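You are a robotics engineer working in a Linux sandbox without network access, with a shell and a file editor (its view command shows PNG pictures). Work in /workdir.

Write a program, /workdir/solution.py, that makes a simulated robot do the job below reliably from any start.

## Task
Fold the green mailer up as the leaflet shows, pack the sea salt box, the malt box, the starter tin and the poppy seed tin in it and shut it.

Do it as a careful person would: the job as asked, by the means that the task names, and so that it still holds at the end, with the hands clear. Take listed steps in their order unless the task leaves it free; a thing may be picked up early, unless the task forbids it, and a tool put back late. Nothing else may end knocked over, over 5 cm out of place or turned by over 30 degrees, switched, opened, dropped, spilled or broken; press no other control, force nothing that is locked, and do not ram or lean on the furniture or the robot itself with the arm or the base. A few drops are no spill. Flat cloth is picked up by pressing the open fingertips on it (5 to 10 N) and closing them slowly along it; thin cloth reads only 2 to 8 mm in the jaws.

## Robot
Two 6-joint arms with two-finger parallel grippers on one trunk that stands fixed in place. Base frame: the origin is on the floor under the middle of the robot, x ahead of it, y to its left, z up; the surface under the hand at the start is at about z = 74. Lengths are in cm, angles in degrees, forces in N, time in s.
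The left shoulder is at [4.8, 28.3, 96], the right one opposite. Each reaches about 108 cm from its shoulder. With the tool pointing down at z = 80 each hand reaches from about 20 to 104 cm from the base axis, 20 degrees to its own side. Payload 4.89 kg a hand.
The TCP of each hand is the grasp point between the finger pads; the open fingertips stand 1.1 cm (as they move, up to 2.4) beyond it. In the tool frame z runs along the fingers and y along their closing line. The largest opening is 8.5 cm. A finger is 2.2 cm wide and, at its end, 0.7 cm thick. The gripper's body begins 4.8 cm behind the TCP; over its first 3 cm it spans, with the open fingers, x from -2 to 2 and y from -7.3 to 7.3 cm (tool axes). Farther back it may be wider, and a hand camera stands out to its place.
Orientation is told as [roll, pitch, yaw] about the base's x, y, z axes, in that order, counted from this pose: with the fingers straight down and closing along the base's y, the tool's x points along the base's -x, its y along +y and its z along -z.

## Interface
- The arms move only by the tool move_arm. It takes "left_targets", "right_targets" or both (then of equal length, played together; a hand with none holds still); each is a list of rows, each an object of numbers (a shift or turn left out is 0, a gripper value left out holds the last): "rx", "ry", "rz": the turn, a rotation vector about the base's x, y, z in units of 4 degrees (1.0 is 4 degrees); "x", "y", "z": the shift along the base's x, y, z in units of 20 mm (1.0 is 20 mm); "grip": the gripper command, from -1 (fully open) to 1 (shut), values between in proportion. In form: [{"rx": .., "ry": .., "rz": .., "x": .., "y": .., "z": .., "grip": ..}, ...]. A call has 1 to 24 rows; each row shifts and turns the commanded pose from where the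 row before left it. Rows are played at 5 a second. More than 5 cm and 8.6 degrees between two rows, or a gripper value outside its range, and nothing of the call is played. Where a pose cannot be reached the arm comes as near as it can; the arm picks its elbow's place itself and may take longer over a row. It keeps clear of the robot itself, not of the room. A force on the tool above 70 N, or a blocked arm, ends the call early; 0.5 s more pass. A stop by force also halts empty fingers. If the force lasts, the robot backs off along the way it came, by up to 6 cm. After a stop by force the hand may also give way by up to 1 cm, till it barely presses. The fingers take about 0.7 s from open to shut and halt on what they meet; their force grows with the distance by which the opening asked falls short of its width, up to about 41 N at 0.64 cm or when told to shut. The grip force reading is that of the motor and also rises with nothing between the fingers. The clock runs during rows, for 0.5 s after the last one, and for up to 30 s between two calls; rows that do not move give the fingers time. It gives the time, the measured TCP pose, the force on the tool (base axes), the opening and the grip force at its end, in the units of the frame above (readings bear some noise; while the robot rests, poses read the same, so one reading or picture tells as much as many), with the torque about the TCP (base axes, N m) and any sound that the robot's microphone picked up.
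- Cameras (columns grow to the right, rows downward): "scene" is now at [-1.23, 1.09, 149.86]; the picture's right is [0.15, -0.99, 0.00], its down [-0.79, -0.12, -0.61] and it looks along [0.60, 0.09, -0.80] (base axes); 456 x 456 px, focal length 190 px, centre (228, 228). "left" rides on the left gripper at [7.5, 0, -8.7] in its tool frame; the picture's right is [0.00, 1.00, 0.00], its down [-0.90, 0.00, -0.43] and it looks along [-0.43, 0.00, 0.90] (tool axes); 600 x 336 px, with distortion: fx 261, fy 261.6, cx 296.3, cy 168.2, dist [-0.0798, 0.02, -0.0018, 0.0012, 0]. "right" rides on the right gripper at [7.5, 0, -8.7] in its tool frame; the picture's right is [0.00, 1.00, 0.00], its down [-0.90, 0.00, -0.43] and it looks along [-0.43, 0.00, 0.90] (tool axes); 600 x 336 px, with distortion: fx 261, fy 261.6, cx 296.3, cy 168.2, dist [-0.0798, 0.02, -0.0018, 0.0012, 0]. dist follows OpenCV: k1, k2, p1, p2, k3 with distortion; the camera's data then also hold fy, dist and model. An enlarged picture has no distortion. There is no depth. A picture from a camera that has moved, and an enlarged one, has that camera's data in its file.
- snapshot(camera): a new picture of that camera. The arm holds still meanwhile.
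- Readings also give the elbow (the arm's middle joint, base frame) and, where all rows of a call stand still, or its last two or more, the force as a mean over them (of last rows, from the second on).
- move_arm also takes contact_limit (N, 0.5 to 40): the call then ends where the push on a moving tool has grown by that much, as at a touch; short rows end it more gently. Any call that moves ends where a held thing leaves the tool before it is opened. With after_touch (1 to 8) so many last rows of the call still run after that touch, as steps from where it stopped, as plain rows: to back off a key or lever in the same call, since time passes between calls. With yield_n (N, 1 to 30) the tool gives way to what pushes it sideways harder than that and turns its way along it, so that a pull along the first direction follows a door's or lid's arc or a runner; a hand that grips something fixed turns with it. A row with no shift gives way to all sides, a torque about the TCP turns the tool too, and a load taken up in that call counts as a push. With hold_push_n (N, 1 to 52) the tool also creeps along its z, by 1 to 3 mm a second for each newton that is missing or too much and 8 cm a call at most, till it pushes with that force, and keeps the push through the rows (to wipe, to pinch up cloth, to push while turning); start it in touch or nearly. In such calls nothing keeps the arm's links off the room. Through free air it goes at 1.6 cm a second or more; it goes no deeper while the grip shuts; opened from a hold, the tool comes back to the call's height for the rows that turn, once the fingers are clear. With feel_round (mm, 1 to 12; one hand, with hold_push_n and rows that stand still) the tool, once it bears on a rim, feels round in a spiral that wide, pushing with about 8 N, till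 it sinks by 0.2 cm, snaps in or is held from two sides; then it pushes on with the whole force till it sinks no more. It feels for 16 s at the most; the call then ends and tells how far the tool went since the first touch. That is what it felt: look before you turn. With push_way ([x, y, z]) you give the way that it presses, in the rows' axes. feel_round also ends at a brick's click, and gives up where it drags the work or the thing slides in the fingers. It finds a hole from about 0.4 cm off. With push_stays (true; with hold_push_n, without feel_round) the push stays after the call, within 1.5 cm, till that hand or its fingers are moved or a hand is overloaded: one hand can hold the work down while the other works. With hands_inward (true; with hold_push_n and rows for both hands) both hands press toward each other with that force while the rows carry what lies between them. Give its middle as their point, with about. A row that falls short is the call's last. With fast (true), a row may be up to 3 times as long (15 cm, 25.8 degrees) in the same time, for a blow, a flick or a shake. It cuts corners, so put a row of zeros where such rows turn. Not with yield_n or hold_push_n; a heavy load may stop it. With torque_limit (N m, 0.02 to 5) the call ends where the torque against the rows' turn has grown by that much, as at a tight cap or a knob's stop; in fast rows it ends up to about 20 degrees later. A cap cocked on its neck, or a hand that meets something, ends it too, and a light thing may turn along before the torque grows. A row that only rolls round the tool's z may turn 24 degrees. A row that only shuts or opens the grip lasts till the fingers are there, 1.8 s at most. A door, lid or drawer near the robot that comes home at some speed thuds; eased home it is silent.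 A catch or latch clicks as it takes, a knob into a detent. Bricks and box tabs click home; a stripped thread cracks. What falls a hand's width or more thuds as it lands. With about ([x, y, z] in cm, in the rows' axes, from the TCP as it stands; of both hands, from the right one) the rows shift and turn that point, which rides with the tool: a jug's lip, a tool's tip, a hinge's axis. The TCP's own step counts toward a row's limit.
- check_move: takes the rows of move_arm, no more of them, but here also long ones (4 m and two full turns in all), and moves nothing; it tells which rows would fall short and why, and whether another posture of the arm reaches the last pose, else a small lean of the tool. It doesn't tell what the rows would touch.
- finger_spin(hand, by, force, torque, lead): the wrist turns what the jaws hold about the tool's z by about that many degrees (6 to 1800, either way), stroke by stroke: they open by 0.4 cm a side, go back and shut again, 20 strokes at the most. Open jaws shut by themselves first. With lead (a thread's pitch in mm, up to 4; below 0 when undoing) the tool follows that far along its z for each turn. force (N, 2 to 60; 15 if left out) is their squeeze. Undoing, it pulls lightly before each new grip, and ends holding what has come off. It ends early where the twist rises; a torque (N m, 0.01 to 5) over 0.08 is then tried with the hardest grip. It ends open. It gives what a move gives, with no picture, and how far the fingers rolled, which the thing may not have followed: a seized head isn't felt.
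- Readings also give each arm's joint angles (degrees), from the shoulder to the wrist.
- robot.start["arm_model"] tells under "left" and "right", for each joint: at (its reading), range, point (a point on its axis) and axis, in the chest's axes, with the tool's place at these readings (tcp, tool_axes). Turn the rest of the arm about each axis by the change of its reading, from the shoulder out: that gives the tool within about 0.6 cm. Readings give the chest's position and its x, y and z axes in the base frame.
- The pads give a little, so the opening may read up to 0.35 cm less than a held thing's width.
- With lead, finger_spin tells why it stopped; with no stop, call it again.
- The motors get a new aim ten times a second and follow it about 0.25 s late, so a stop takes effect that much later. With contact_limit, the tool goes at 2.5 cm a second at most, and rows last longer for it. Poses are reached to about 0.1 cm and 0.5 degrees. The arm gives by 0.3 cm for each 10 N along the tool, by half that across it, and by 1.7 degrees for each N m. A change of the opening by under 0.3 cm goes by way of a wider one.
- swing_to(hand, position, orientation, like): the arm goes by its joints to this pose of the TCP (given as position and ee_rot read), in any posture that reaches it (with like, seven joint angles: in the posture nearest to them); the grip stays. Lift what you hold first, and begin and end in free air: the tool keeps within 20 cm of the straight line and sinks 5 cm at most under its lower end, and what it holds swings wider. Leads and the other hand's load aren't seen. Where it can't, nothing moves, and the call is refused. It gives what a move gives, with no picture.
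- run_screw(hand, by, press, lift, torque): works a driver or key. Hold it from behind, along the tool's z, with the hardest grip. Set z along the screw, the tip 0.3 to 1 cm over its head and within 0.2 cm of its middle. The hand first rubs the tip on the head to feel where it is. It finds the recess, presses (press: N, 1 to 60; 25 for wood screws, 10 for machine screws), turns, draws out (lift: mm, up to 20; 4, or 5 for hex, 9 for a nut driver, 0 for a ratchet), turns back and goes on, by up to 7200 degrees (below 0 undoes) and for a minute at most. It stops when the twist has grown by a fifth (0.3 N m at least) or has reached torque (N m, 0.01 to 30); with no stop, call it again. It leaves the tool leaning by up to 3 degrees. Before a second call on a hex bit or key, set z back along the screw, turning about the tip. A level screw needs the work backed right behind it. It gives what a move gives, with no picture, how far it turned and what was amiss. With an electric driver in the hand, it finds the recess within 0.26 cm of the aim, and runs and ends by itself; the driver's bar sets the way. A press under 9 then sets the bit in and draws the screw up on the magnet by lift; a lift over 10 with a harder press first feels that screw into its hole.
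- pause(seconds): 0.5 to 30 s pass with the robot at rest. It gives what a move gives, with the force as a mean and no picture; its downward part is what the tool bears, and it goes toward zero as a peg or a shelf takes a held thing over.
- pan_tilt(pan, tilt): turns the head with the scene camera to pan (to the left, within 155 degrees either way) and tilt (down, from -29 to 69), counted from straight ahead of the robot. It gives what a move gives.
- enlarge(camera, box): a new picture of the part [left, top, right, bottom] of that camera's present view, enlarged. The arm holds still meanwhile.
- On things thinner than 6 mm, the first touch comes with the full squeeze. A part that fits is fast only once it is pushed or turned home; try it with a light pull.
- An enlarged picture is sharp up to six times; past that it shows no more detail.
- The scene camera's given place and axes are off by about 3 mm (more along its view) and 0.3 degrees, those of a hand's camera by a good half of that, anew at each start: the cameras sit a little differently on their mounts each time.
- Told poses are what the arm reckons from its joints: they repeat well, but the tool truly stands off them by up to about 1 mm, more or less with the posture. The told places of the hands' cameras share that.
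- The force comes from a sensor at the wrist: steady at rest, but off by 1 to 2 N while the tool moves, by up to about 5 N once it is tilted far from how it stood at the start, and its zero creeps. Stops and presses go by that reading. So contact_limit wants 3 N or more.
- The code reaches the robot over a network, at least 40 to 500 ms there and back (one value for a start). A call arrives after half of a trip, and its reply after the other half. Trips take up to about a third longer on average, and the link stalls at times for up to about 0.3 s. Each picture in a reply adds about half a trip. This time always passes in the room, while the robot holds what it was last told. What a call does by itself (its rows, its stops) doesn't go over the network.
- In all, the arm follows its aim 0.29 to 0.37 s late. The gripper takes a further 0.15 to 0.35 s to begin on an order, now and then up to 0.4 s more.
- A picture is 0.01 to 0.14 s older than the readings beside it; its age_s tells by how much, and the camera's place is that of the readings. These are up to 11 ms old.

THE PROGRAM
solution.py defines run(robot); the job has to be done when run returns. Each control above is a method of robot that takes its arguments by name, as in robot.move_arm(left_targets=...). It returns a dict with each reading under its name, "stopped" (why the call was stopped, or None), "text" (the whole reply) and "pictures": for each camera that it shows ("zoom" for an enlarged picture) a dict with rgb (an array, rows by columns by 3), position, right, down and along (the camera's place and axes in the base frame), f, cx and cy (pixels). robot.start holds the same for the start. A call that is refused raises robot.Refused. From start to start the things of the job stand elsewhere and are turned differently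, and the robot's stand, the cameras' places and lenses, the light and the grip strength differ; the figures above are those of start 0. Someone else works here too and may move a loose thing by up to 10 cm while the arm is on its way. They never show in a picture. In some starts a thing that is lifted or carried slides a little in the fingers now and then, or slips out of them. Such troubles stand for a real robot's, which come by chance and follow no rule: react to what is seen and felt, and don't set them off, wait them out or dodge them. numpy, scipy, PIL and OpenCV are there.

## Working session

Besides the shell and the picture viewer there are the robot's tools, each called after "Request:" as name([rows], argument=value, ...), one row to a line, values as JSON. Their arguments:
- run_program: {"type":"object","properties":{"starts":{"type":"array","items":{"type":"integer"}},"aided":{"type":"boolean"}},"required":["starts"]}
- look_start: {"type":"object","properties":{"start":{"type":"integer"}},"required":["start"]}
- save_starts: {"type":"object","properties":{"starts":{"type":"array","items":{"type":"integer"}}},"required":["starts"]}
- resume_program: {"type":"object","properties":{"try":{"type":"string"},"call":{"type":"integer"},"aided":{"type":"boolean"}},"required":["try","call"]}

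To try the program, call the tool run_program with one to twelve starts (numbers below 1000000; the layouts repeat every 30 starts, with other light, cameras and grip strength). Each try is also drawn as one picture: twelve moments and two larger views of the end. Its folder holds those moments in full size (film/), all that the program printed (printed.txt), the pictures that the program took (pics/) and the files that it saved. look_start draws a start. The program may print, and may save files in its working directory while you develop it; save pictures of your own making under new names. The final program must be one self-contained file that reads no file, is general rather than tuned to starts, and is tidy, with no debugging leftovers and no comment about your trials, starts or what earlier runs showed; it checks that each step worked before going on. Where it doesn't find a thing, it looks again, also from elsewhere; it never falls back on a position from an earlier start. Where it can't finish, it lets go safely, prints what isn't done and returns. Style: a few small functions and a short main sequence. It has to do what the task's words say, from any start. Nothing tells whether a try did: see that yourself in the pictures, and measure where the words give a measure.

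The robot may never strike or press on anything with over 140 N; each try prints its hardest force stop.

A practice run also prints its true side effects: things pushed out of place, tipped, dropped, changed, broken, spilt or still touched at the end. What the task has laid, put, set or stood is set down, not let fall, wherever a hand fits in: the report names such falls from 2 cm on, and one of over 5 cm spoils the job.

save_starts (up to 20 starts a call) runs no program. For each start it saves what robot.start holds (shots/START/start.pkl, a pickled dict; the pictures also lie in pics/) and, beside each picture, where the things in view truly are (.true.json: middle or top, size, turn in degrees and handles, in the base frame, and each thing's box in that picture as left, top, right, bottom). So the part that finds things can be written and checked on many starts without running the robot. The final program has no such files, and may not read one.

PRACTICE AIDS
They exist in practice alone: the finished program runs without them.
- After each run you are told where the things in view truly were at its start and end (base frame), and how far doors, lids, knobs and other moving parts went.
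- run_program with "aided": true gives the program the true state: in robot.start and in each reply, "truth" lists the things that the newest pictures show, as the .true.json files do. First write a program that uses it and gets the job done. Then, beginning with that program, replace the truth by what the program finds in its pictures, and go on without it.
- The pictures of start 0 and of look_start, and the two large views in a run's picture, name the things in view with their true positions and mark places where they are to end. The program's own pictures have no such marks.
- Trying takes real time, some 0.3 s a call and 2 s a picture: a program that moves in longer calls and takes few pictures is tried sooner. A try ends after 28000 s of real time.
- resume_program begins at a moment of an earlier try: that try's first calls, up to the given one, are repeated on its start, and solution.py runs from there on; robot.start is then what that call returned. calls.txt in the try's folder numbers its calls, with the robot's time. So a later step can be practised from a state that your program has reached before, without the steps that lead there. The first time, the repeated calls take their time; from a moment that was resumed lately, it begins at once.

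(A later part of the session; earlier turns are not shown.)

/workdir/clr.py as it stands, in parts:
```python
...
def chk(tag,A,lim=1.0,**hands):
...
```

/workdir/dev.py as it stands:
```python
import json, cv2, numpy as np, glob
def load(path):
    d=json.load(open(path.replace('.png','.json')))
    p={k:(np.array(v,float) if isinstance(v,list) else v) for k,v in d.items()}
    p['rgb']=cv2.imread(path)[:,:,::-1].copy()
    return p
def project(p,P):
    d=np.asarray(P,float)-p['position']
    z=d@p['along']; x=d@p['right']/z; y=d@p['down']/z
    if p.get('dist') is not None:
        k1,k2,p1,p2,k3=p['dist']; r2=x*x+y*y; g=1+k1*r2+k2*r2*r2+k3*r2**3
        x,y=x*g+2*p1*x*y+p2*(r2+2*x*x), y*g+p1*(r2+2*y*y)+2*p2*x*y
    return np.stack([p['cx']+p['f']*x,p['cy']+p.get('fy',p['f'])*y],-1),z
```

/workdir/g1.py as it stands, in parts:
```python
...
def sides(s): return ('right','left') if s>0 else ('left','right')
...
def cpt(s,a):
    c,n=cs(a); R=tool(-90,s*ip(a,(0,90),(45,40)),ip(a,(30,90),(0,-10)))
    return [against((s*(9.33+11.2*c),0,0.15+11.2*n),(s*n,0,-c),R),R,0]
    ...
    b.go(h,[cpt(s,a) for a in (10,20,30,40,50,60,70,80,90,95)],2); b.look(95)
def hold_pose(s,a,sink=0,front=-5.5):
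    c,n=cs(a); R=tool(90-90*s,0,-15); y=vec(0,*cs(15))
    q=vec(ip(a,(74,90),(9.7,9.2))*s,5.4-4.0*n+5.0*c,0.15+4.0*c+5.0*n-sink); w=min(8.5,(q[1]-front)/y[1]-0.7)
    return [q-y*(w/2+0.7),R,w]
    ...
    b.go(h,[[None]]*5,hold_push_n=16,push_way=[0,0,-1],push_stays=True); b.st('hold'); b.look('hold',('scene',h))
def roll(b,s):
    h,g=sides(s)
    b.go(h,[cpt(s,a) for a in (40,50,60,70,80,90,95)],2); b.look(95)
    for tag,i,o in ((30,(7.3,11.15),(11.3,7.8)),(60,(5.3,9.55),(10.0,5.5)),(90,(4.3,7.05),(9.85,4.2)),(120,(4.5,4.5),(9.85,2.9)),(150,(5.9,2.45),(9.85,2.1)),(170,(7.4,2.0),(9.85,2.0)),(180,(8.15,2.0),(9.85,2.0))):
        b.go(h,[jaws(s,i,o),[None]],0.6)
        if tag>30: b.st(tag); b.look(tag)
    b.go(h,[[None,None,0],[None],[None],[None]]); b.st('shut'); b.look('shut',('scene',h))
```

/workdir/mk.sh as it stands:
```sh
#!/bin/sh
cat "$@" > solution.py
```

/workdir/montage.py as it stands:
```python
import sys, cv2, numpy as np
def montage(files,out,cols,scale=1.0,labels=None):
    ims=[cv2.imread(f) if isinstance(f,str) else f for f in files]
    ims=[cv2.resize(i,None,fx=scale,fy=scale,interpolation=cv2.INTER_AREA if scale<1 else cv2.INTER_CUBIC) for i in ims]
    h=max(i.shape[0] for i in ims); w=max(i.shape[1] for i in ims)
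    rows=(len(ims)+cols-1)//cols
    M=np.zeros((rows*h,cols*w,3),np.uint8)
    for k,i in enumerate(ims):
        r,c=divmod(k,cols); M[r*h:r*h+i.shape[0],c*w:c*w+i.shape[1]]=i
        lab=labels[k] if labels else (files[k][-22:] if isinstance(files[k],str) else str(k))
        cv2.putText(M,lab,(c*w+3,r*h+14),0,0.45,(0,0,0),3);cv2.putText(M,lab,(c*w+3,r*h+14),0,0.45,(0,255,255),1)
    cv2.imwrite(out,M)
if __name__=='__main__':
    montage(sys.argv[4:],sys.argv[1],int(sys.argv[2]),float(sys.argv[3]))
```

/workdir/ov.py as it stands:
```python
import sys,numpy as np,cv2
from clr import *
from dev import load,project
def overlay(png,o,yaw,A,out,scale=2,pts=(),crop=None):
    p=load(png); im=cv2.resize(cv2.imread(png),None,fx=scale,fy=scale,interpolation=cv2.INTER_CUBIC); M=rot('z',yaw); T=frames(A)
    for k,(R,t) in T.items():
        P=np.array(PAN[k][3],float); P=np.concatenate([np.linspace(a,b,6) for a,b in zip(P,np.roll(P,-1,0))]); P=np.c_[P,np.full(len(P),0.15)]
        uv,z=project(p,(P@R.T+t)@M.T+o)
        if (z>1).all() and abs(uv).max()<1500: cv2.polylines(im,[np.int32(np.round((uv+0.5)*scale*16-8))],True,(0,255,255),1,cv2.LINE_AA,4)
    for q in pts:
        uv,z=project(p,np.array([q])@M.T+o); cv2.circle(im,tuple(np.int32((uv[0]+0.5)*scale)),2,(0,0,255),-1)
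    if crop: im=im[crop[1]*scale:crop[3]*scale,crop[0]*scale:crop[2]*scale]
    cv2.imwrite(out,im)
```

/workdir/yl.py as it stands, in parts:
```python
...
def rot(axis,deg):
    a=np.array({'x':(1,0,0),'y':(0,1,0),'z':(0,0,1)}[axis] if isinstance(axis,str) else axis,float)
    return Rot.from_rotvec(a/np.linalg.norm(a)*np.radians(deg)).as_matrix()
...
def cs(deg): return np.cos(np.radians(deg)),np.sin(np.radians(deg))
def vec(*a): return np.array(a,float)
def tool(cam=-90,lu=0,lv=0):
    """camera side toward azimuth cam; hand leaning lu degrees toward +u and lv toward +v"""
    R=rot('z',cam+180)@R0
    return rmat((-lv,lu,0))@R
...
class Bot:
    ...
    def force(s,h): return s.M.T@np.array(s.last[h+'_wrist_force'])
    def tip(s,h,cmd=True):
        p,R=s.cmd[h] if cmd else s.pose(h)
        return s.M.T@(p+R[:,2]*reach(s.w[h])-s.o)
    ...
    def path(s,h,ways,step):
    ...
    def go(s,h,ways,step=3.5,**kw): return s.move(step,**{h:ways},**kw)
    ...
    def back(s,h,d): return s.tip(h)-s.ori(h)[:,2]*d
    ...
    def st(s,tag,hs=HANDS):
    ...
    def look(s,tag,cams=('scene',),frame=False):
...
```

Request:
resume_program(try="runs/029_start13", call=107, aided=true)

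```text
start 13: the program ran to its end; ended at 253 s after 30 calls; force stops 0; side effects: kit box left inner is still touched; picture: runs/030_start13/film.png
truly, at the start (base frame, cm): green mailer middle [73.3, -0.8, 74.1], turned -92.0 degrees; sea salt box middle [98.5, 17.3, 74.9], turned -87.0 degrees; green mailer inside top [73.7, -0.8, 74.3], turned -92.0 degrees; malt box middle [95.3, -21.2, 74.9], turned -102.0 degrees; starter tin middle [73.9, 34.3, 74.9], turned 20.0 degrees; poppy seed tin middle [79.3, -27.0, 74.9], turned -51.0 degrees; green mailer right inner wall middle [72.7, -19.9, 74.1], turned to 0.0 degrees (shut 90.0, open 0.0); green mailer right wall top middle [72.8, -16.6, 74.1], turned to 0.0 degrees (shut 90.0, open 0.0); green mailer right front ear middle [64.6, -11.9, 74.1], turned to -0.0 degrees (shut 90.0, open 0.0); green mailer right outer wall middle [72.9, -13.2, 74.1], turned to -0.0 degrees (shut 90.0, open 0.0); green mailer right back ear middle [81.2, -12.5, 74.1], turned to 0.0 degrees (shut 90.0, open 0.0); green mailer left front ear middle [65.3, 10.8, 74.1], turned to -0.0 degrees (shut 90.0, open 0.0); green mailer front wall middle [64.8, -0.6, 74.1], turned to 0.0 degrees (shut 90.0, open 0.0); green mailer left wall top middle [73.7, 14.9, 74.1], turned to 0.0 degrees (shut 90.0, open 0.0); green mailer left inner wall middle [73.8, 18.3, 74.1], turned to 0.0 degrees (shut 90.0, open 0.0); green mailer left outer wall middle [73.6, 11.6, 74.1], turned to -0.0 degrees (shut 90.0, open 0.0)
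truly, at the end (base frame, cm): green mailer middle [76.9, -11.3, 74.2], turned -79.0 degrees; green mailer inside top [77.3, -11.2, 74.3], turned -79.0 degrees; malt box middle [95.3, -21.2, 74.9], turned -102.0 degrees; green mailer front wall middle [69.8, -12.6, 76.6], turned to 53.0 degrees (shut 90.0, open 0.0); green mailer left front ear middle [70.1, -3.3, 77.9], turned to 85.8 degrees (shut 90.0, open 0.0); green mailer left inner wall middle [74.3, 2.4, 82.8], turned to 3.3 degrees (shut 90.0, open 0.0); green mailer left wall top middle [74.6, 1.1, 79.7], turned to 4.7 degrees (shut 90.0, open 0.0); green mailer left outer wall middle [74.9, -0.6, 76.8], turned to 59.2 degrees (shut 90.0, open 0.0); green mailer left back ear middle [78.7, -1.4, 77.4], turned to 81.3 degrees (shut 90.0, open 0.0); green mailer back wall middle [82.8, -10.2, 77.2], turned to 79.9 degrees (shut 90.0, open 0.0); green mailer left lid wing middle [82.2, 0.3, 85.4], turned to 1.3 degrees (shut 90.0, open 0.0); green mailer lid middle [84.2, -9.9, 85.3], turned to 0.0 degrees (shut 90.0, open 0.0); green mailer right lid wing middle [86.1, -20.2, 85.4], turned to 0.5 degrees (shut 90.0, open 0.0); green mailer tuck flap middle [85.5, -9.7, 93.1], turned to 1.1 degrees (shut 90.0, open 0.0); small stand middle [91.4, 46.0, 75.3], turned -90.0 degrees; leaflet middle [113.9, -5.4, 87.3], turned -92.0 degrees
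truly, parts that move: green mailer right inner wall turns from 90 (shut) to 0 (open) degrees: 0 at the start, 0 to 1.3 on the way, 1.2 at the end; green mailer right wall top turns from 90 (shut) to 0 (open) degrees: 0 at the start, 0 to 1.3 on the way, 1.2 at the end; green mailer right front ear turns from 90 (shut) to 0 (open) degrees: -0 at the start, -0 to 168.5 on the way, 89.1 at the end; green mailer right outer wall turns from 90 (shut) to 0 (open) degrees: -0 at the start, -0 to 3.1 on the way, 0.1 at the end; green mailer right back ear turns from 90 (shut) to 0 (open) degrees: 0 at the start, -11.1 to 152.1 on the way, 80 at the end; green mailer left front ear turns from 90 (shut) to 0 (open) degrees: -0 at the start, -0 to 89.4 on the way, 85.8 at the end; green mailer front wall turns from 90 (shut) to 0 (open) degrees: 0 at the start, 0 to 89.8 on the way, 53 at the end; green mailer left wall top turns from 90 (shut) to 0 (open) degrees: 0 at the start, 0 to 6.1 on the way, 4.7 at the end
drive t=218.7 | l: [-4.96 -5.45 3.63] F[-0.8 -0.2 0.5] w0.3 | r: [9.16 -2.40 3.98] F[-0.1 -0.6 0.8] w6.3
  LOOK drive: [-0.1  0.1  0.2] yaw -87.0 tilt 0  FW=90 LBE=80 LFE=86 LOW=41 RBE=84 RFE=89
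hold t=221.9 | l: [-4.94 -5.45 3.57] F[1.0 0.9 -0.2] w0.3 | r: [9.14 -2.31 2.91] F[0.3 -1.1 8.2] w6.5
  LOOK hold: [-0.1  0.1  0.2] yaw -87.0 tilt 0  FW=90 LBE=88 LFE=86 LOW=40 RBE=84 RFE=89
  LOOK left free: [-0.1  0.2  0.2] yaw -87.0 tilt 0  FW=86 LOW=40 RBE=84 RFE=89
  LOOK 95: [5.4 2.3 0.6] yaw -82.0 tilt 3  BW=84 FW=55 LFE=86 LOW=61 LWT=2 RBE=80 RFE=89 ROW=3
60 t=239.3 | l: [-7.64 -0.01 7.53] F[-0.7 -0.4 -0.8] w5.5 | r: [9.20 -2.37 0.93] F[0.3 -0.1 0.2] w6.2 ERR[0.04 0.04 -0.59]
  LOOK 60: [7.9 2.5 0.2] yaw -82.0 tilt 0  BW=81 FW=54 LBE=84 LFE=86 LIW=4 LOW=67 LWT=5 RBE=80 RFE=89
90 t=241.7 | l: [-7.06 0.03 5.73] F[-1.0 0.0 0.0] w5.5 | r: [9.21 -2.37 0.94] F[0.9 -0.2 0.7] w6.2 ERR[0.05 0.04 -0.58]
  LOOK 90: [8.  2.6 0.1] yaw -82.0 tilt 0  BW=81 FW=54 LBE=85 LFE=86 LIW=4 LOW=72 LWT=6 RBE=80 RFE=89
120 t=244.0 | l: [-7.17 0.06 3.78] F[-0.8 -0.4 -0.1] w4.9 | r: [9.20 -2.37 0.93] F[-0.4 -0.5 0.7] w6.2 ERR[0.04 0.04 -0.59]
  LOOK 120: [9.8 3.  0.2] yaw -81.0 tilt 0  BW=80 FW=53 LBE=84 LFE=86 LIW=4 LOW=66 LWT=6 RBE=80 RFE=89
150 t=246.1 | l: [-7.87 0.02 2.32] F[-0.0 -0.1 0.3] w3.3 | r: [9.22 -2.38 0.93] F[0.2 -0.2 0.1] w6.2 ERR[0.06 0.04 -0.59]
  LOOK 150: [11.   3.2  0.2] yaw -80.0 tilt 0  BW=80 FW=53 LBE=83 LFE=86 LIW=4 LOW=66 LWT=6 RBE=80 RFE=89
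170 t=248.1 | l: [-8.65 0.02 2.06] F[-0.3 -0.4 -0.4] w1.7 | r: [9.21 -2.37 0.93] F[0.1 -0.4 0.1] w6.2 ERR[0.05 0.04 -0.59]
  LOOK 170: [11.6  3.3  0.2] yaw -79.0 tilt 0  BW=80 FW=53 LBE=82 LFE=86 LIW=4 LOW=62 LWT=5 RBE=80 RFE=89
180 t=249.8 | l: [-9.00 0.01 2.08] F[-0.0 -0.3 -0.2] w1.0 | r: [9.20 -2.36 0.93] F[-0.4 -0.6 0.6] w6.2 ERR[0.04 0.05 -0.59]
  LOOK 180: [11.6  3.3  0.2] yaw -79.0 tilt 0  BW=80 FW=53 LBE=82 LFE=86 LIW=3 LOW=60 LWT=5 RBE=80 RFE=89
shut t=252.4 | l: [-9.01 0.01 2.10] F[-0.2 -0.1 0.2] w0.0 | r: [9.20 -2.37 0.93] F[-0.2 -0.1 0.4] w6.2 ERR[0.04 0.04 -0.59]
  LOOK shut: [11.6  3.3  0.2] yaw -79.0 tilt 0  BW=80 FW=53 LBE=81 LFE=86 LIW=3 LOW=59 LWT=5 RBE=80 RFE=89
```

```bash
cd /workdir && ls runs/030_start13/pics | grep png | tr '\n' ' '; P=runs/030_start13/pics; python3 montage.py v/m.png 2 1 $P/143_right.png $P/146_right.png $P/145_zoom.png $P/149_zoom.png
```

```text
140_zoom.png 144_scene.png 145_zoom.png 146_right.png 148_zoom.png 149_right.png 154_zoom.png 156_zoom.png 159_zoom.png 161_zoom.png 164_zoom.png 166_zoom.png 168_zoom.png 170_zoom.png 172_zoom.png 173_left.png [ WARN:0@0.010] global loadsave.cpp:275 findDecoder imread_('runs/030_start13/pics/143_right.png'): can't open/read file: check file path/integrity
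[ WARN:0@0.026] global loadsave.cpp:275 findDecoder imread_('runs/030_start13/pics/149_zoom.png'): can't open/read file: check file path/integrity
Traceback (most recent call last):
  File "/workdir/montage.py", line 14, in <module>
    montage(sys.argv[4:],sys.argv[1],int(sys.argv[2]),float(sys.argv[3]))
    ~~~~~~~^^^^^^^^^^^^^^^^^^^^^^^^^^^^^^^^^^^^^^^^^^^^^^^^^^^^^^^^^^^^^^
  File "/workdir/montage.py", line 4, in montage
    ims=[cv2.resize(i,None,fx=scale,fy=scale,interpolation=cv2.INTER_AREA if scale<1 else cv2.INTER_CUBIC) for i in ims]
         ~~~~~~~~~~^^^^^^^^^^^^^^^^^^^^^^^^^^^^^^^^^^^^^^^^^^^^^^^^^^^^^^^^^^^^^^^^^^^^^^^^^^^^^^^^^^^^^^^
cv2.error: OpenCV(4.12.0) /io/opencv/modules/imgproc/src/resize.cpp:4208: error: (-215:Assertion failed) !ssize.empty() in function 'resize'
```

View /workdir/v/m.png

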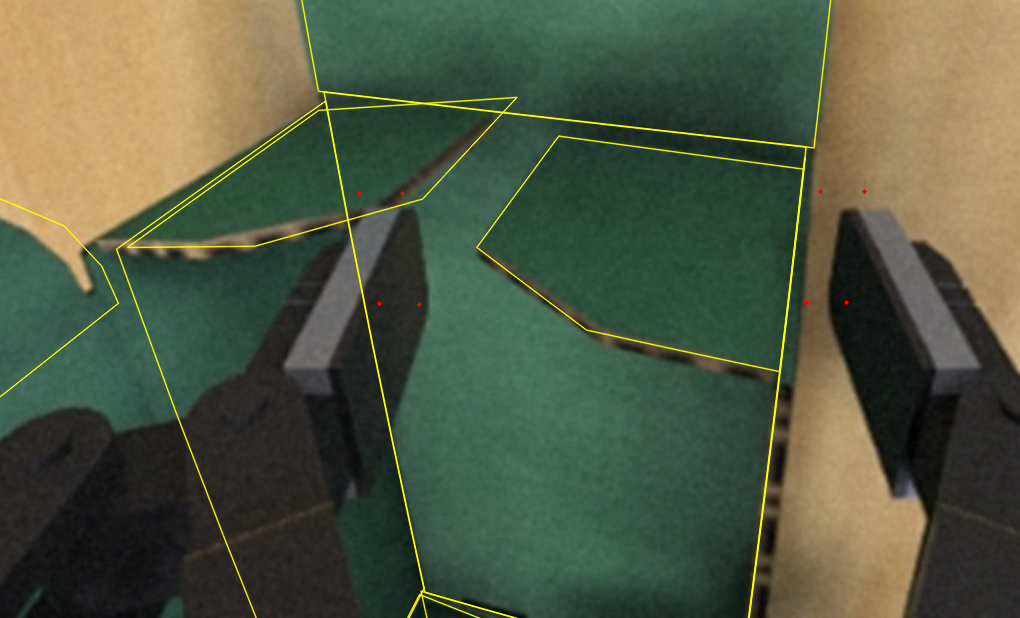

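```bash
cd /workdir && P=runs/030_start13/pics; python3 - <<'E'
import cv2,numpy as np
P='runs/030_start13/pics/'
a=[cv2.resize(cv2.imread(P+n)[130:336,90:430],None,fx=2,fy=2,interpolation=cv2.INTER_CUBIC) for n in('146_right.png','149_right.png')]
b=[cv2.resize(cv2.imread(P+n)[30:330],(680,447)) for n in('148_zoom.png','154_zoom.png')]
cv2.imwrite('v/m.png',np.vstack([np.hstack(a),np.hstack(b)]))
E
```

```text
(no output)
```

View /workdir/v/m.png

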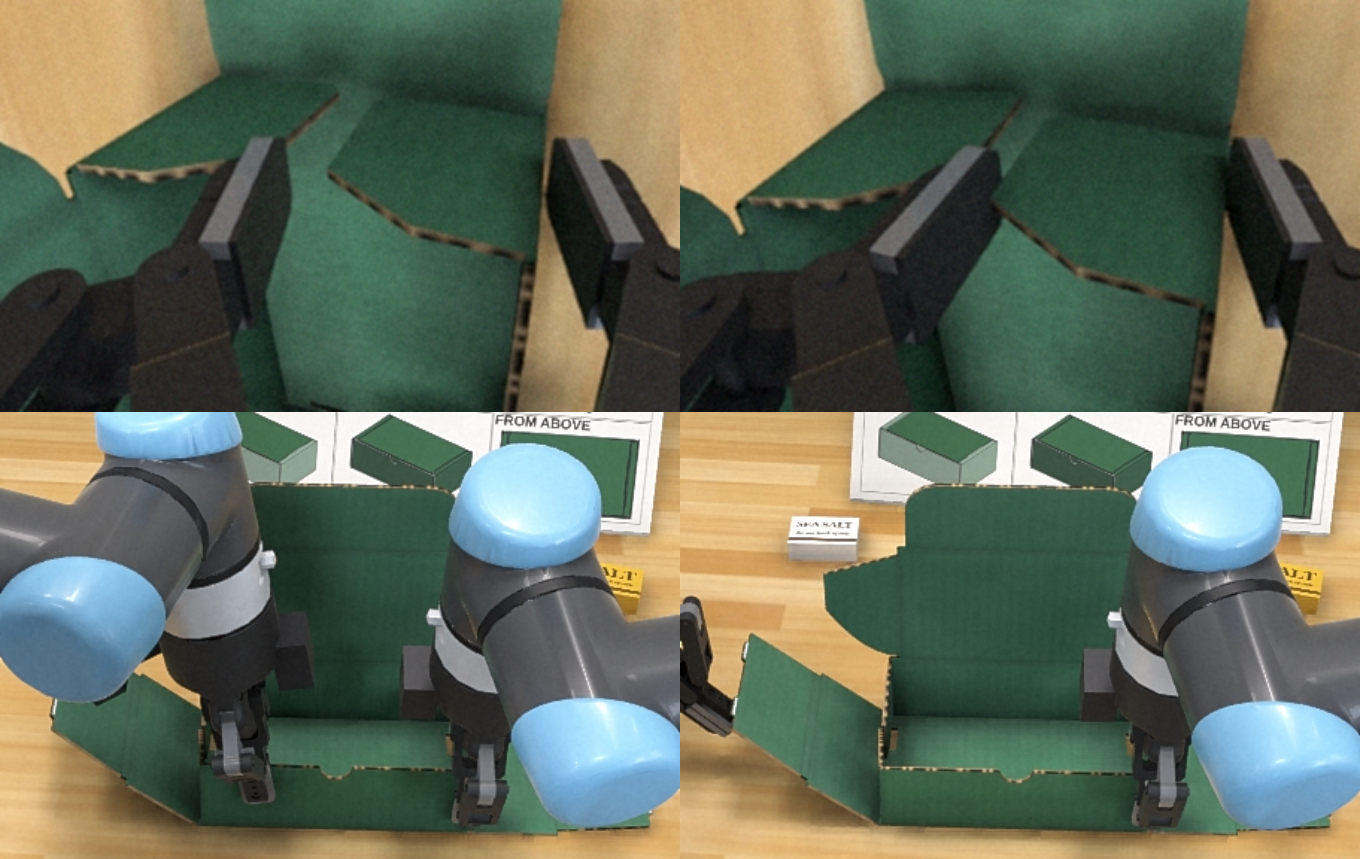

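```bash
cd /workdir
cat > main.py <<'E'
def run(robot):
    b=Bot(robot); b.o=vec(73.0,0.2,74); b.M=rot('z',-88); b.w['left']=0; b.w['right']=0; b.things={'x':1}
    for k in range(4):
        b.go('left',[b.tip('left')-(0,0,0.45),[None],[None]],0.15,loose=True); b.st('down'); b.look('down',('scene','right'))
    for w in (0.7,1.0):
        b.go('left',[[None,None,w],[None],[None],[None]],loose=True); b.st('w'); b.look('w',('scene','right'))
    b.go('left',[[None,None,3],[None],[None],[None]],loose=True); b.st('open'); b.look('open',('scene','right'))
E
sh mk.sh yl.py g1.py main.py
```

```text
(no output)
```

Request:
resume_program(try="runs/028_start13", call=100, aided=true)

```text
start 13: the program ran to its end; ended at 208 s after 22 calls; force stops 0; side effects: kit box is still touched; kit box front is still touched; kit box left inner is still touched; picture: runs/031_start13/film.png
truly, at the start (base frame, cm): green mailer middle [73.3, -0.8, 74.1], turned -92.0 degrees; sea salt box middle [98.5, 17.3, 74.9], turned -87.0 degrees; green mailer inside top [73.7, -0.8, 74.3], turned -92.0 degrees; malt box middle [95.3, -21.2, 74.9], turned -102.0 degrees; starter tin middle [73.9, 34.3, 74.9], turned 20.0 degrees; poppy seed tin middle [79.3, -27.0, 74.9], turned -51.0 degrees; green mailer right inner wall middle [72.7, -19.9, 74.1], turned to 0.0 degrees (shut 90.0, open 0.0); green mailer right wall top middle [72.8, -16.6, 74.1], turned to 0.0 degrees (shut 90.0, open 0.0); green mailer right front ear middle [64.6, -11.9, 74.1], turned to -0.0 degrees (shut 90.0, open 0.0); green mailer right outer wall middle [72.9, -13.2, 74.1], turned to -0.0 degrees (shut 90.0, open 0.0); green mailer right back ear middle [81.2, -12.5, 74.1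], turned to 0.0 degrees (shut 90.0, open 0.0); green mailer left front ear middle [65.3, 10.8, 74.1], turned to -0.0 degrees (shut 90.0, open 0.0); green mailer front wall middle [64.8, -0.6, 74.1], turned to 0.0 degrees (shut 90.0, open 0.0); green mailer left wall top middle [73.7, 14.9, 74.1], turned to 0.0 degrees (shut 90.0, open 0.0); green mailer left inner wall middle [73.8, 18.3, 74.1], turned to 0.0 degrees (shut 90.0, open 0.0); green mailer left outer wall middle [73.6, 11.6, 74.1], turned to -0.0 degrees (shut 90.0, open 0.0)
truly, at the end (base frame, cm): green mailer middle [73.1, 0.2, 74.2], turned -88.0 degrees; green mailer inside top [73.5, 0.2, 74.3], turned -88.0 degrees; poppy seed tin middle [79.3, -27.0, 74.9], turned -51.0 degrees; green mailer left outer wall middle [72.7, 9.5, 77.2], turned to 90.0 degrees (shut 90.0, open 0.0); green mailer left inner wall middle [72.8, 8.6, 77.6], turned to 115.8 degrees (shut 90.0, open 0.0); green mailer left front ear middle [69.7, 9.1, 77.1], turned to 89.5 degrees (shut 90.0, open 0.0); green mailer left wall top middle [72.7, 9.2, 80.4], turned to 57.5 degrees (shut 90.0, open 0.0); green mailer front wall middle [67.6, 0.0, 77.2], turned to 89.2 degrees (shut 90.0, open 0.0); green mailer right front ear middle [68.0, -11.4, 77.1], turned to 0.0 degrees (shut 90.0, open 0.0); green mailer right outer wall middle [73.5, -12.2, 74.2], turned to 0.6 degrees (shut 90.0, open 0.0); green mailer back wall middle [78.9, 0.4, 77.2], turned to 81.2 degrees (shut 90.0, open 0.0); green mailer left lid wing middle [79.8, 10.9, 85.4], turned to 0.0 degrees (shut 90.0, open 0.0); green mailer right wall top middle [73.6, -15.6, 74.2], turned to 1.2 degrees (shut 90.0, open 0.0); green mailer right back ear middle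 [79.8, -10.9, 77.0], turned to -11.0 degrees (shut 90.0, open 0.0); green mailer lid middle [80.2, 0.5, 85.4], turned to 0.3 degrees (shut 90.0, open 0.0); green mailer right lid wing middle [80.6, -10.0, 85.4], turned to 0.0 degrees (shut 90.0, open 0.0)
truly, parts that move: green mailer right inner wall turns from 90 (shut) to 0 (open) degrees: 0 at the start, 0 to 0 on the way, 0 at the end; green mailer right wall top turns from 90 (shut) to 0 (open) degrees: 0 at the start, 0 to 1.3 on the way, 1.2 at the end; green mailer right front ear turns from 90 (shut) to 0 (open) degrees: -0 at the start, -0 to -0 on the way, 0 at the end; green mailer right outer wall turns from 90 (shut) to 0 (open) degrees: -0 at the start, -0 to 0.9 on the way, 0.6 at the end; green mailer right back ear turns from 90 (shut) to 0 (open) degrees: 0 at the start, -11.1 to 0 on the way, -11 at the end; green mailer left front ear turns from 90 (shut) to 0 (open) degrees: -0 at the start, -0 to 90 on the way, 89.5 at the end; green mailer front wall turns from 90 (shut) to 0 (open) degrees: 0 at the start, 0 to 89.5 on the way, 89.2 at the end; green mailer left wall top turns from 90 (shut) to 0 (open) degrees: 0 at the start, 0 to 64.6 on the way, 57.5 at the end
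down t=187.7 | l: [-8.97 0.04 2.16] F[-0.8 -1.6 10.8] w0.9 ERR[0.00 0.00 0.44] | r: [4.19 -5.37 3.67] F[-0.2 -0.3 -2.1] w0.3
  LOOK down: [0.  0.1 0.2] yaw -88.0 tilt 0  BW=80 FW=89 LBE=90 LFE=90 LIW=122 LOW=90 LWT=58 RBE=-11
down t=190.8 | l: [-8.96 0.04 2.15] F[-1.9 -4.6 21.1] w0.9 ERR[0.01 0.00 0.88] | r: [4.19 -5.38 3.68] F[0.0 0.6 -2.9] w0.3
  LOOK down: [0.  0.1 0.2] yaw -88.0 tilt 0  BW=80 FW=89 LBE=90 LFE=90 LIW=120 LOW=90 LWT=59 RBE=-11
down t=193.7 | l: [-8.95 0.05 2.13] F[-3.4 -7.0 29.0] w0.9 ERR[0.01 0.02 1.31] | r: [4.19 -5.39 3.68] F[0.1 1.2 -3.0] w0.3
  LOOK down: [0.  0.1 0.2] yaw -88.0 tilt 0  BW=80 FW=89 LBE=90 LFE=90 LIW=119 LOW=90 LWT=60 RBE=-11
down t=196.5 | l: [-8.93 0.09 2.06] F[-4.6 -9.9 38.1] w0.9 ERR[0.04 0.06 1.70] | r: [4.19 -5.40 3.68] F[-0.1 1.6 -3.9] w0.3
  LOOK down: [0.  0.1 0.2] yaw -88.0 tilt 0  BW=81 FW=89 LBE=90 LFE=90 LIW=118 LOW=90 LWT=62 RBE=-11
w t=199.9 | l: [-8.96 0.11 0.84] F[0.5 -0.0 12.2] w1.0 ERR[0.01 0.08 0.48] | r: [4.19 -5.37 3.66] F[-0.3 0.0 -2.2] w0.3
  LOOK w: [0.  0.1 0.2] yaw -88.0 tilt 0  BW=81 FW=89 LBE=90 LFE=90 LIW=117 LOW=90 LWT=63 RBE=-11
w t=203.5 | l: [-8.91 0.08 0.81] F[1.6 -0.2 -0.3] w1.1 ERR[0.05 0.04 0.44] | r: [4.17 -5.37 3.69] F[-1.3 -0.9 -1.4] w0.3
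  LOOK w: [0.  0.1 0.2] yaw -88.0 tilt 0  BW=81 FW=89 LBE=90 LFE=90 LIW=120 LOW=90 LWT=59 RBE=-11
open t=206.7 | l: [-8.99 0.11 0.49] F[-0.4 0.2 4.7] w3.0 | r: [4.22 -5.38 3.66] F[1.4 -1.1 -2.3] w0.3
  LOOK open: [0.  0.1 0.2] yaw -88.0 tilt 0  BW=81 FW=89 LBE=90 LFE=90 LIW=116 LOW=90 LWT=58 RBE=-11
```

```bash
cd /workdir && ls runs/031_start13/pics | grep png | tr '\n' ' '; P=runs/031_start13/pics; python3 montage.py v/m.png 2 1.4 $(ls $P/*right.png | tail -1) $(ls $P/*zoom.png | tail -1)
```

```text
134_scene.png 135_zoom.png 136_right.png 138_zoom.png 139_right.png 141_zoom.png 142_right.png 144_zoom.png 145_right.png 148_zoom.png 149_right.png 151_zoom.png 152_right.png 154_zoom.png 155_right.png 
```

View /workdir/v/m.png

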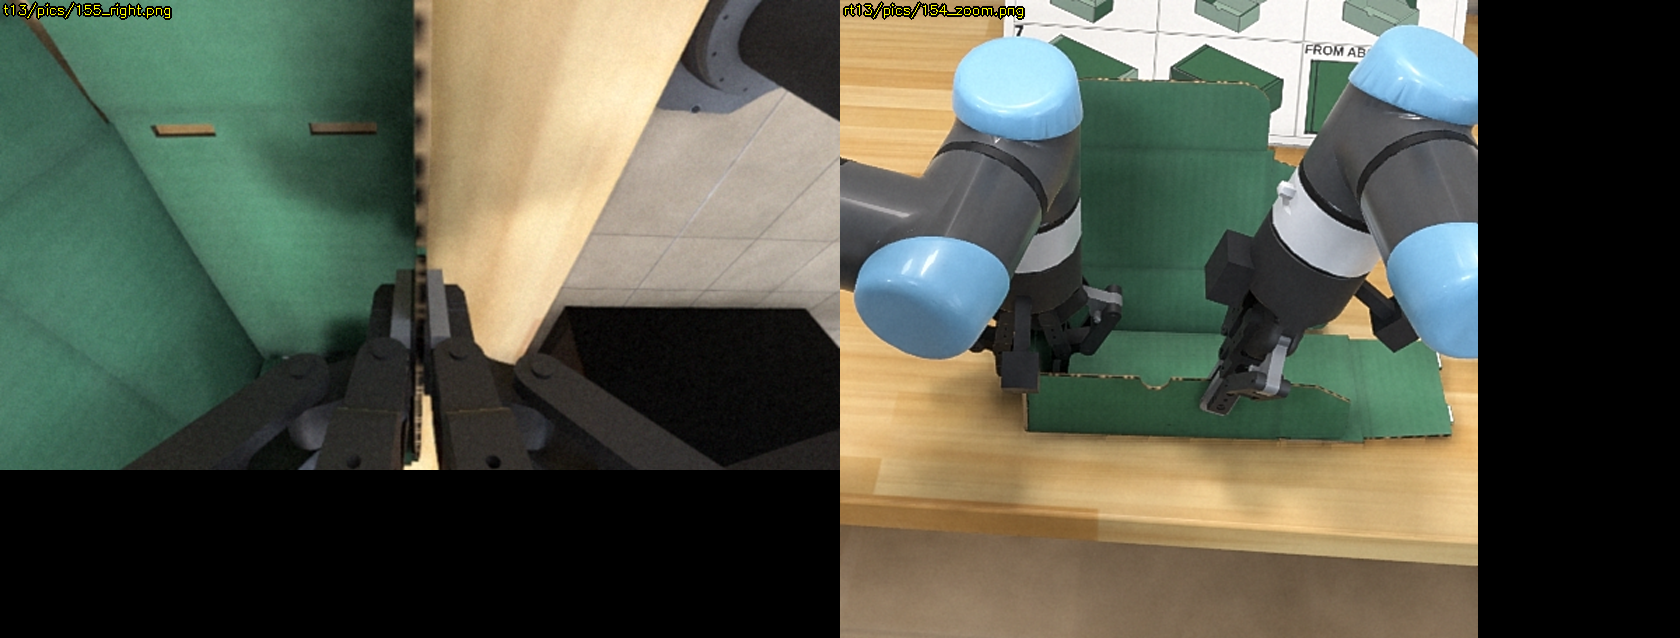

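```bash
cd /workdir && python3 - <<'E'
s=open('g1.py').read()
a=s.index('def hold_pose'); e=s.index('def roll')
new='''def hold_pose(s,v,z,yaw,w=8.5):
    R=rot('z',yaw*s)@tool(90-90*s,0,-10); y=rot('z',yaw*s)@vec(0,*cs(10))
    return [vec(9.35*s,v,z)-y*w/2,R,w]
def ear_hold(b,s):
    h=sides(s)[0]; q,R,w=hold_pose(s,4.9,7.2,20)
    b.go(h,[[q+(4*s,-3,4),R,w],q+(0,-1,2),q])
    b.go(h,[hold_pose(s,4.9,6.3,20),hold_pose(s,4.0,6.1,20),hold_pose(s,3.2,5.9,20),hold_pose(s,2.4,5.8,20),[None]],0.3); b.st('drive'); b.look('drive',('scene',h))
    b.go(h,[hold_pose(s,2.4,5.8,-6),hold_pose(s,2.4,5.8,-6,8.0),[None],[None]],0.3); b.st('turn'); b.look('turn',('scene',h))
    b.go(h,[[None]]*5,hold_push_n=14,push_way=[0,0,-1],push_stays=True); b.st('hold'); b.look('hold',('scene',h))
'''
open('g1.py','w').write(s[:a]+new+s[e:])
E
cat > main.py <<'E'
def run(robot):
    b=Bot(robot); b.o=vec(73.15,0.2,74); b.M=rot('z',-88); b.w['left']=0; b.w['right']=0; b.things={'x':1}
    ear_hold(b,1)
    if b.force('right')[2]<10: return
    b.go('left',[[None,None,5],[None],[None]]); b.go('left',[b.back('left',8),(-12,-6.8,16),[(-22,-2,14),None,0],cpt(-1,25)[0]+(-3,0,2),cpt(-1,25)]); b.look('left free')
    roll(b,-1)
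E
sh mk.sh yl.py g1.py main.py
cat > v/t1.py <<'E'
import sys; sys.path.insert(0,'/workdir')
from clr import *
from kin import *
exec(open('/workdir/g1.py').read())
A={'FW':90,'LBE':85,'LFE':85,'RBE':80,'RFE':89,'LOW':41}
l=((-5,-5.4,3.6),tool(180,-10,0),0)
for a,p in ((76,(4.9,7.2,20)),(76,(4.9,6.3,20)),(82,(4,6.1,20)),(90,(3.2,5.9,20)),(90,(2.4,5.8,20)),(90,(2.4,5.8,8)),(90,(2.4,5.8,-6,8))): chk(p,{**A,'BW':a},1.0,r=hold_pose(1,*p),l=l)
E
python3 v/t1.py
```

```text
(4.9, 7.2, 20) | r.pad-~RBE 0.8, r.fing-~RLW 0.8, r.link-~RLW 0.8, l.fing-~FW -0.2, l.link+~FW 0.7
(4.9, 6.3, 20) | r.pad-~RBE -0.1, r.fing-~RLW 0.6, r.link-~RLW 0.6, l.fing-~FW -0.2, l.link+~FW 0.7
(4, 6.1, 20) | r.link-~LID 1.0, r.pad-~RBE -0.2, r.fing-~RLW 0.8, r.link-~RLW 0.4, l.fing-~FW -0.2, l.link+~FW 0.7
(3.2, 5.9, 20) | r.fing-~BW 1.0, r.link-~LID 0.4, r.pad-~RBE -0.2, r.fing-~RLW 0.6, r.link-~RLW -0.2, l.fing-~FW -0.2, l.link+~FW 0.7
(2.4, 5.8, 20) | r.pad-~RBE -0.2, r.link-~RLW 0.5, l.fing-~FW -0.2, l.link+~FW 0.7
(2.4, 5.8, 8) | r.pad+~FW 0.6, r.pad-~RBE -0.2, r.pad+~RFE 0.6, r.link-~RLW 0.8, l.fing-~FW -0.2, l.link+~FW 0.7
(2.4, 5.8, -6, 8) | r.pad+~FW -0.2, r.link-~LID 0.8, r.pad-~RBE -0.2, r.pad+~RFE -0.1, r.link-~RLW 0.8, l.fing-~FW -0.2, l.link+~FW 0.7
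```

Request:
resume_program(try="runs/029_start13", call=107, aided=true)

```text
start 13: the program ran to its end; ended at 228 s after 11 calls; force stops 0; side effects: kit box front is still touched; kit box right back ear is still touched; picture: runs/032_start13/film.png
truly, at the start (base frame, cm): green mailer middle [73.3, -0.8, 74.1], turned -92.0 degrees; sea salt box middle [98.5, 17.3, 74.9], turned -87.0 degrees; green mailer inside top [73.7, -0.8, 74.3], turned -92.0 degrees; malt box middle [95.3, -21.2, 74.9], turned -102.0 degrees; starter tin middle [73.9, 34.3, 74.9], turned 20.0 degrees; poppy seed tin middle [79.3, -27.0, 74.9], turned -51.0 degrees; green mailer right inner wall middle [72.7, -19.9, 74.1], turned to 0.0 degrees (shut 90.0, open 0.0); green mailer right wall top middle [72.8, -16.6, 74.1], turned to 0.0 degrees (shut 90.0, open 0.0); green mailer right front ear middle [64.6, -11.9, 74.1], turned to -0.0 degrees (shut 90.0, open 0.0); green mailer right outer wall middle [72.9, -13.2, 74.1], turned to -0.0 degrees (shut 90.0, open 0.0); green mailer right back ear middle [81.2, -12.5, 74.1], turned to 0.0 degrees (shut 90.0, open 0.0); green mailer left front ear middle [65.3, 10.8, 74.1], turned to -0.0 degrees (shut 90.0, open 0.0); green mailer front wall middle [64.8, -0.6, 74.1], turned to 0.0 degrees (shut 90.0, open 0.0); green mailer left wall top middle [73.7, 14.9, 74.1], turned to 0.0 degrees (shut 90.0, open 0.0); green mailer left inner wall middle [73.8, 18.3, 74.1], turned to 0.0 degrees (shut 90.0, open 0.0); green mailer left outer wall middle [73.6, 11.6, 74.1], turned to -0.0 degrees (shut 90.0, open 0.0)
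truly, at the end (base frame, cm): green mailer middle [73.3, 0.3, 74.2], turned -87.0 degrees; green mailer inside top [73.7, 0.3, 74.3], turned -87.0 degrees; starter tin middle [73.9, 34.3, 74.9], turned 20.0 degrees; poppy seed tin middle [79.3, -27.0, 74.9], turned -51.0 degrees; green mailer right front ear middle [70.7, -8.9, 77.1], turned to 89.3 degrees (shut 90.0, open 0.0); green mailer left front ear middle [69.7, 9.3, 77.1], turned to 86.0 degrees (shut 90.0, open 0.0); green mailer right back ear middle [76.7, -8.9, 77.0], turned to 80.4 degrees (shut 90.0, open 0.0); green mailer front wall middle [67.9, 0.0, 77.2], turned to 89.9 degrees (shut 90.0, open 0.0); green mailer right outer wall middle [73.9, -12.1, 74.2], turned to 0.3 degrees (shut 90.0, open 0.0); green mailer right wall top middle [74.1, -15.4, 74.2], turned to 1.2 degrees (shut 90.0, open 0.0); green mailer left outer wall middle [72.6, 12.0, 76.1], turned to 39.3 degrees (shut 90.0, open 0.0); green mailer left back ear middle [75.6, 9.5, 77.0], turned to 87.8 degrees (shut 90.0, open 0.0); green mailer right lid wing middle [78.8, -9.9, 85.5], turned to -0.2 degrees (shut 90.0, open 0.0); green mailer left wall top middle [72.5, 14.6, 78.3], turned to 1.2 degrees (shut 90.0, open 0.0); green mailer right inner wall middle [74.3, -18.8, 74.3], turned to 1.2 degrees (shut 90.0, open 0.0); green mailer back wall middle [78.5, 0.6, 77.2], turned to 92.5 degrees (shut 90.0, open 0.0)
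truly, parts that move: green mailer right inner wall turns from 90 (shut) to 0 (open) degrees: 0 at the start, 0 to 1.2 on the way, 1.2 at the end; green mailer right wall top turns from 90 (shut) to 0 (open) degrees: 0 at the start, 0 to 1.2 on the way, 1.2 at the end; green mailer right front ear turns from 90 (shut) to 0 (open) degrees: -0 at the start, -0 to 89.3 on the way, 89.3 at the end; green mailer right outer wall turns from 90 (shut) to 0 (open) degrees: -0 at the start, -0 to 0.4 on the way, 0.3 at the end; green mailer right back ear turns from 90 (shut) to 0 (open) degrees: 0 at the start, 0 to 80.9 on the way, 80.4 at the end; green mailer left front ear turns from 90 (shut) to 0 (open) degrees: -0 at the start, -0 to 86.1 on the way, 86 at the end; green mailer front wall turns from 90 (shut) to 0 (open) degrees: 0 at the start, 0 to 89.9 on the way, 89.9 at the end; green mailer left wall top turns from 90 (shut) to 0 (open) degrees: 0 at the start, 0 to 1.3 on the way, 1.2 at the end
drive t=219.8 | l: [-4.96 -5.47 3.62] F[-0.6 -0.4 0.8] w0.3 | r: [10.84 -1.53 5.02] F[-0.6 -0.2 0.4] w8.5
  LOOK drive: [0.  0.  0.2] yaw -88.0 tilt 0  FW=90 LBE=80 LFE=86 LOW=40 RBE=80 RFE=89
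turn t=224.3 | l: [-4.97 -5.43 3.65] F[-0.3 0.4 1.3] w0.3 | r: [8.95 -1.49 5.00] F[-0.3 -1.5 -0.3] w8.0
  LOOK turn: [-0.1  0.1  0.2] yaw -87.0 tilt 1  BW=84 FW=89 LBE=80 LFE=86 LOW=40 RBE=80 RFE=89
hold t=227.1 | l: [-4.96 -5.44 3.59] F[-0.6 1.5 -0.3] w0.3 | r: [8.93 -1.50 3.88] F[0.1 -3.0 6.2] w8.2
  LOOK hold: [-0.1  0.2  0.2] yaw -87.0 tilt 0  BW=93 FW=90 LBE=88 LFE=86 LOW=39 RBE=80 RFE=89
```

```bash
cd /workdir && ls runs/032_start13/pics | grep png | tr '\n' ' '; cat > v/t1.py <<'E'
import sys,glob; sys.path.insert(0,'/workdir')
from ov import *
F=sorted(glob.glob('/workdir/runs/032_start13/pics/*right.png'))
R=rot('z',-6)@tool(0,0,-10); out=[]
for f,q,bw,w in ((F[1],vec(8.95,-1.49,5.0),84,8.0),(F[2],vec(8.93,-1.5,3.88),93,8.0)):
    pts=[q+R[:,0]*x+R[:,1]*y for x in (-1.1,1.1) for y in (-w/2-0.7,-w/2,w/2,w/2+0.7)]
    overlay(f,vec(73.15,0.2,74)+rot('z',-88)@[-0.1,0.15,0],-87.5,{'FW':90,'BW':bw,'RBE':80,'RFE':89,'LBE':80,'LFE':86},'/workdir/v/m.png',3,pts,(90,150,430,336)); out.append(cv2.imread('/workdir/v/m.png'))
cv2.imwrite('/workdir/v/m.png',np.vstack(out))
E
python3 v/t1.py
```

```text
141_zoom.png 144_scene.png 145_zoom.png 146_right.png 148_zoom.png 149_right.png 151_zoom.png 152_right.png 
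```

View /workdir/v/m.png

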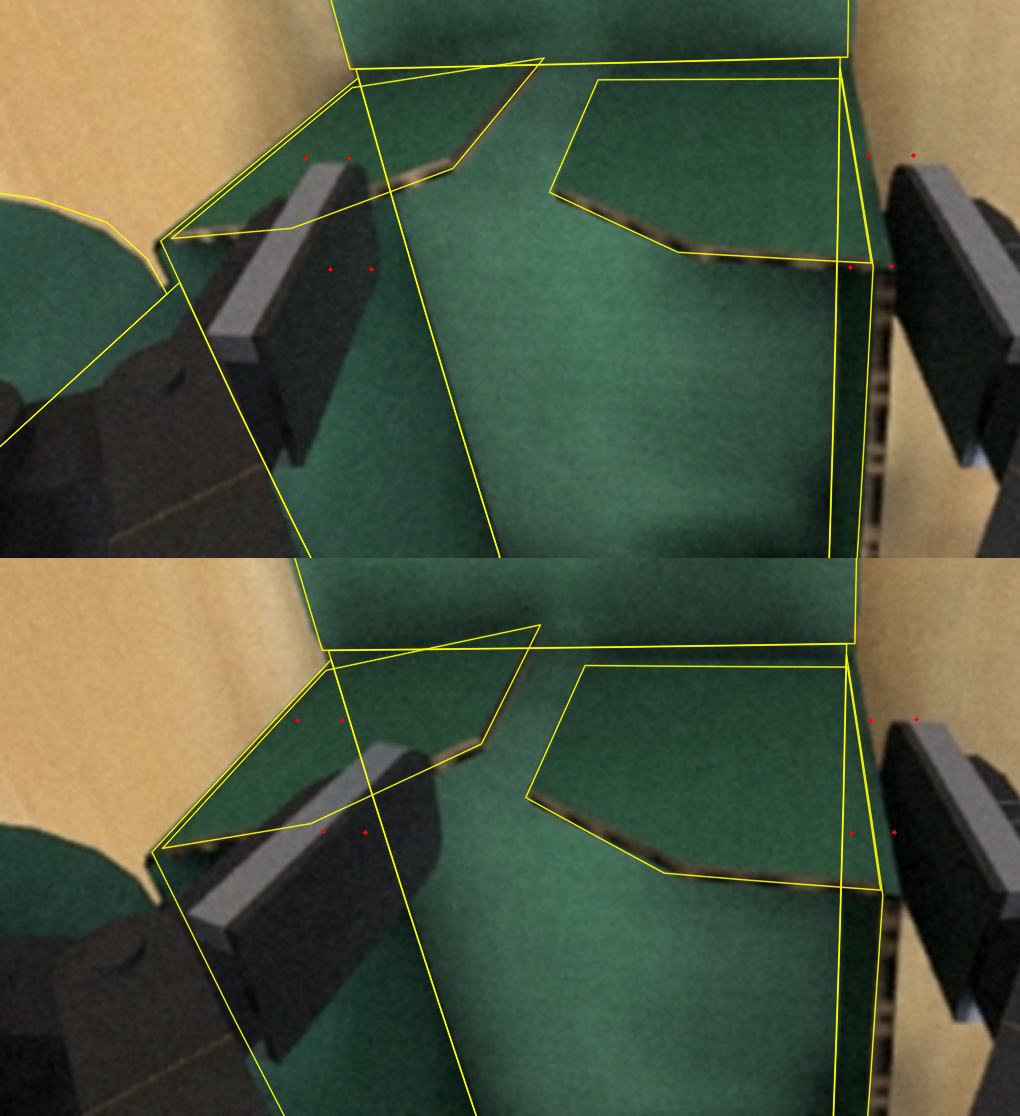

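```bash
cd /workdir && tail -12 runs/032_start13/calls.txt | tr '\n' ';'; cat > main.py <<'E'
def run(robot):
    b=Bot(robot); b.o=vec(73.15,0.2,74); b.M=rot('z',-88); b.w['left']=0; b.w['right']=8.0; b.things={'x':1}
    b.go('right',[b.tip('right')-(0,0,1.0),[None]],0.3); b.st('hold')
    b.go('left',[[None,None,5],[None],[None]]); b.go('left',[b.back('left',8),(-12,-6.8,16),[(-22,-2,14),None,0],cpt(-1,25)[0]+(-3,0,2),cpt(-1,25)]); b.look('left free')
    roll(b,-1)
    b.go('left',[b.tip('left')-(0,0,0.9),[None],[None]],0.15,loose=True); b.st('down'); b.look('down')
    b.go('left',[b.tip('left')+(0,0,0.9),[None,None,3],[None],[None],[None]],loose=True); b.st('open'); b.look('open')
E
sh mk.sh yl.py g1.py main.py
```

```text
107 211.3 s enlarge;108 216.0 s move_arm;109 219.8 s move_arm;110 220.0 s snapshot;111 220.5 s enlarge;112 220.9 s snapshot;113 224.3 s move_arm;114 224.6 s enlarge;115 225.0 s snapshot;116 227.1 s move_arm;117 227.3 s enlarge;118 227.7 s snapshot;
```

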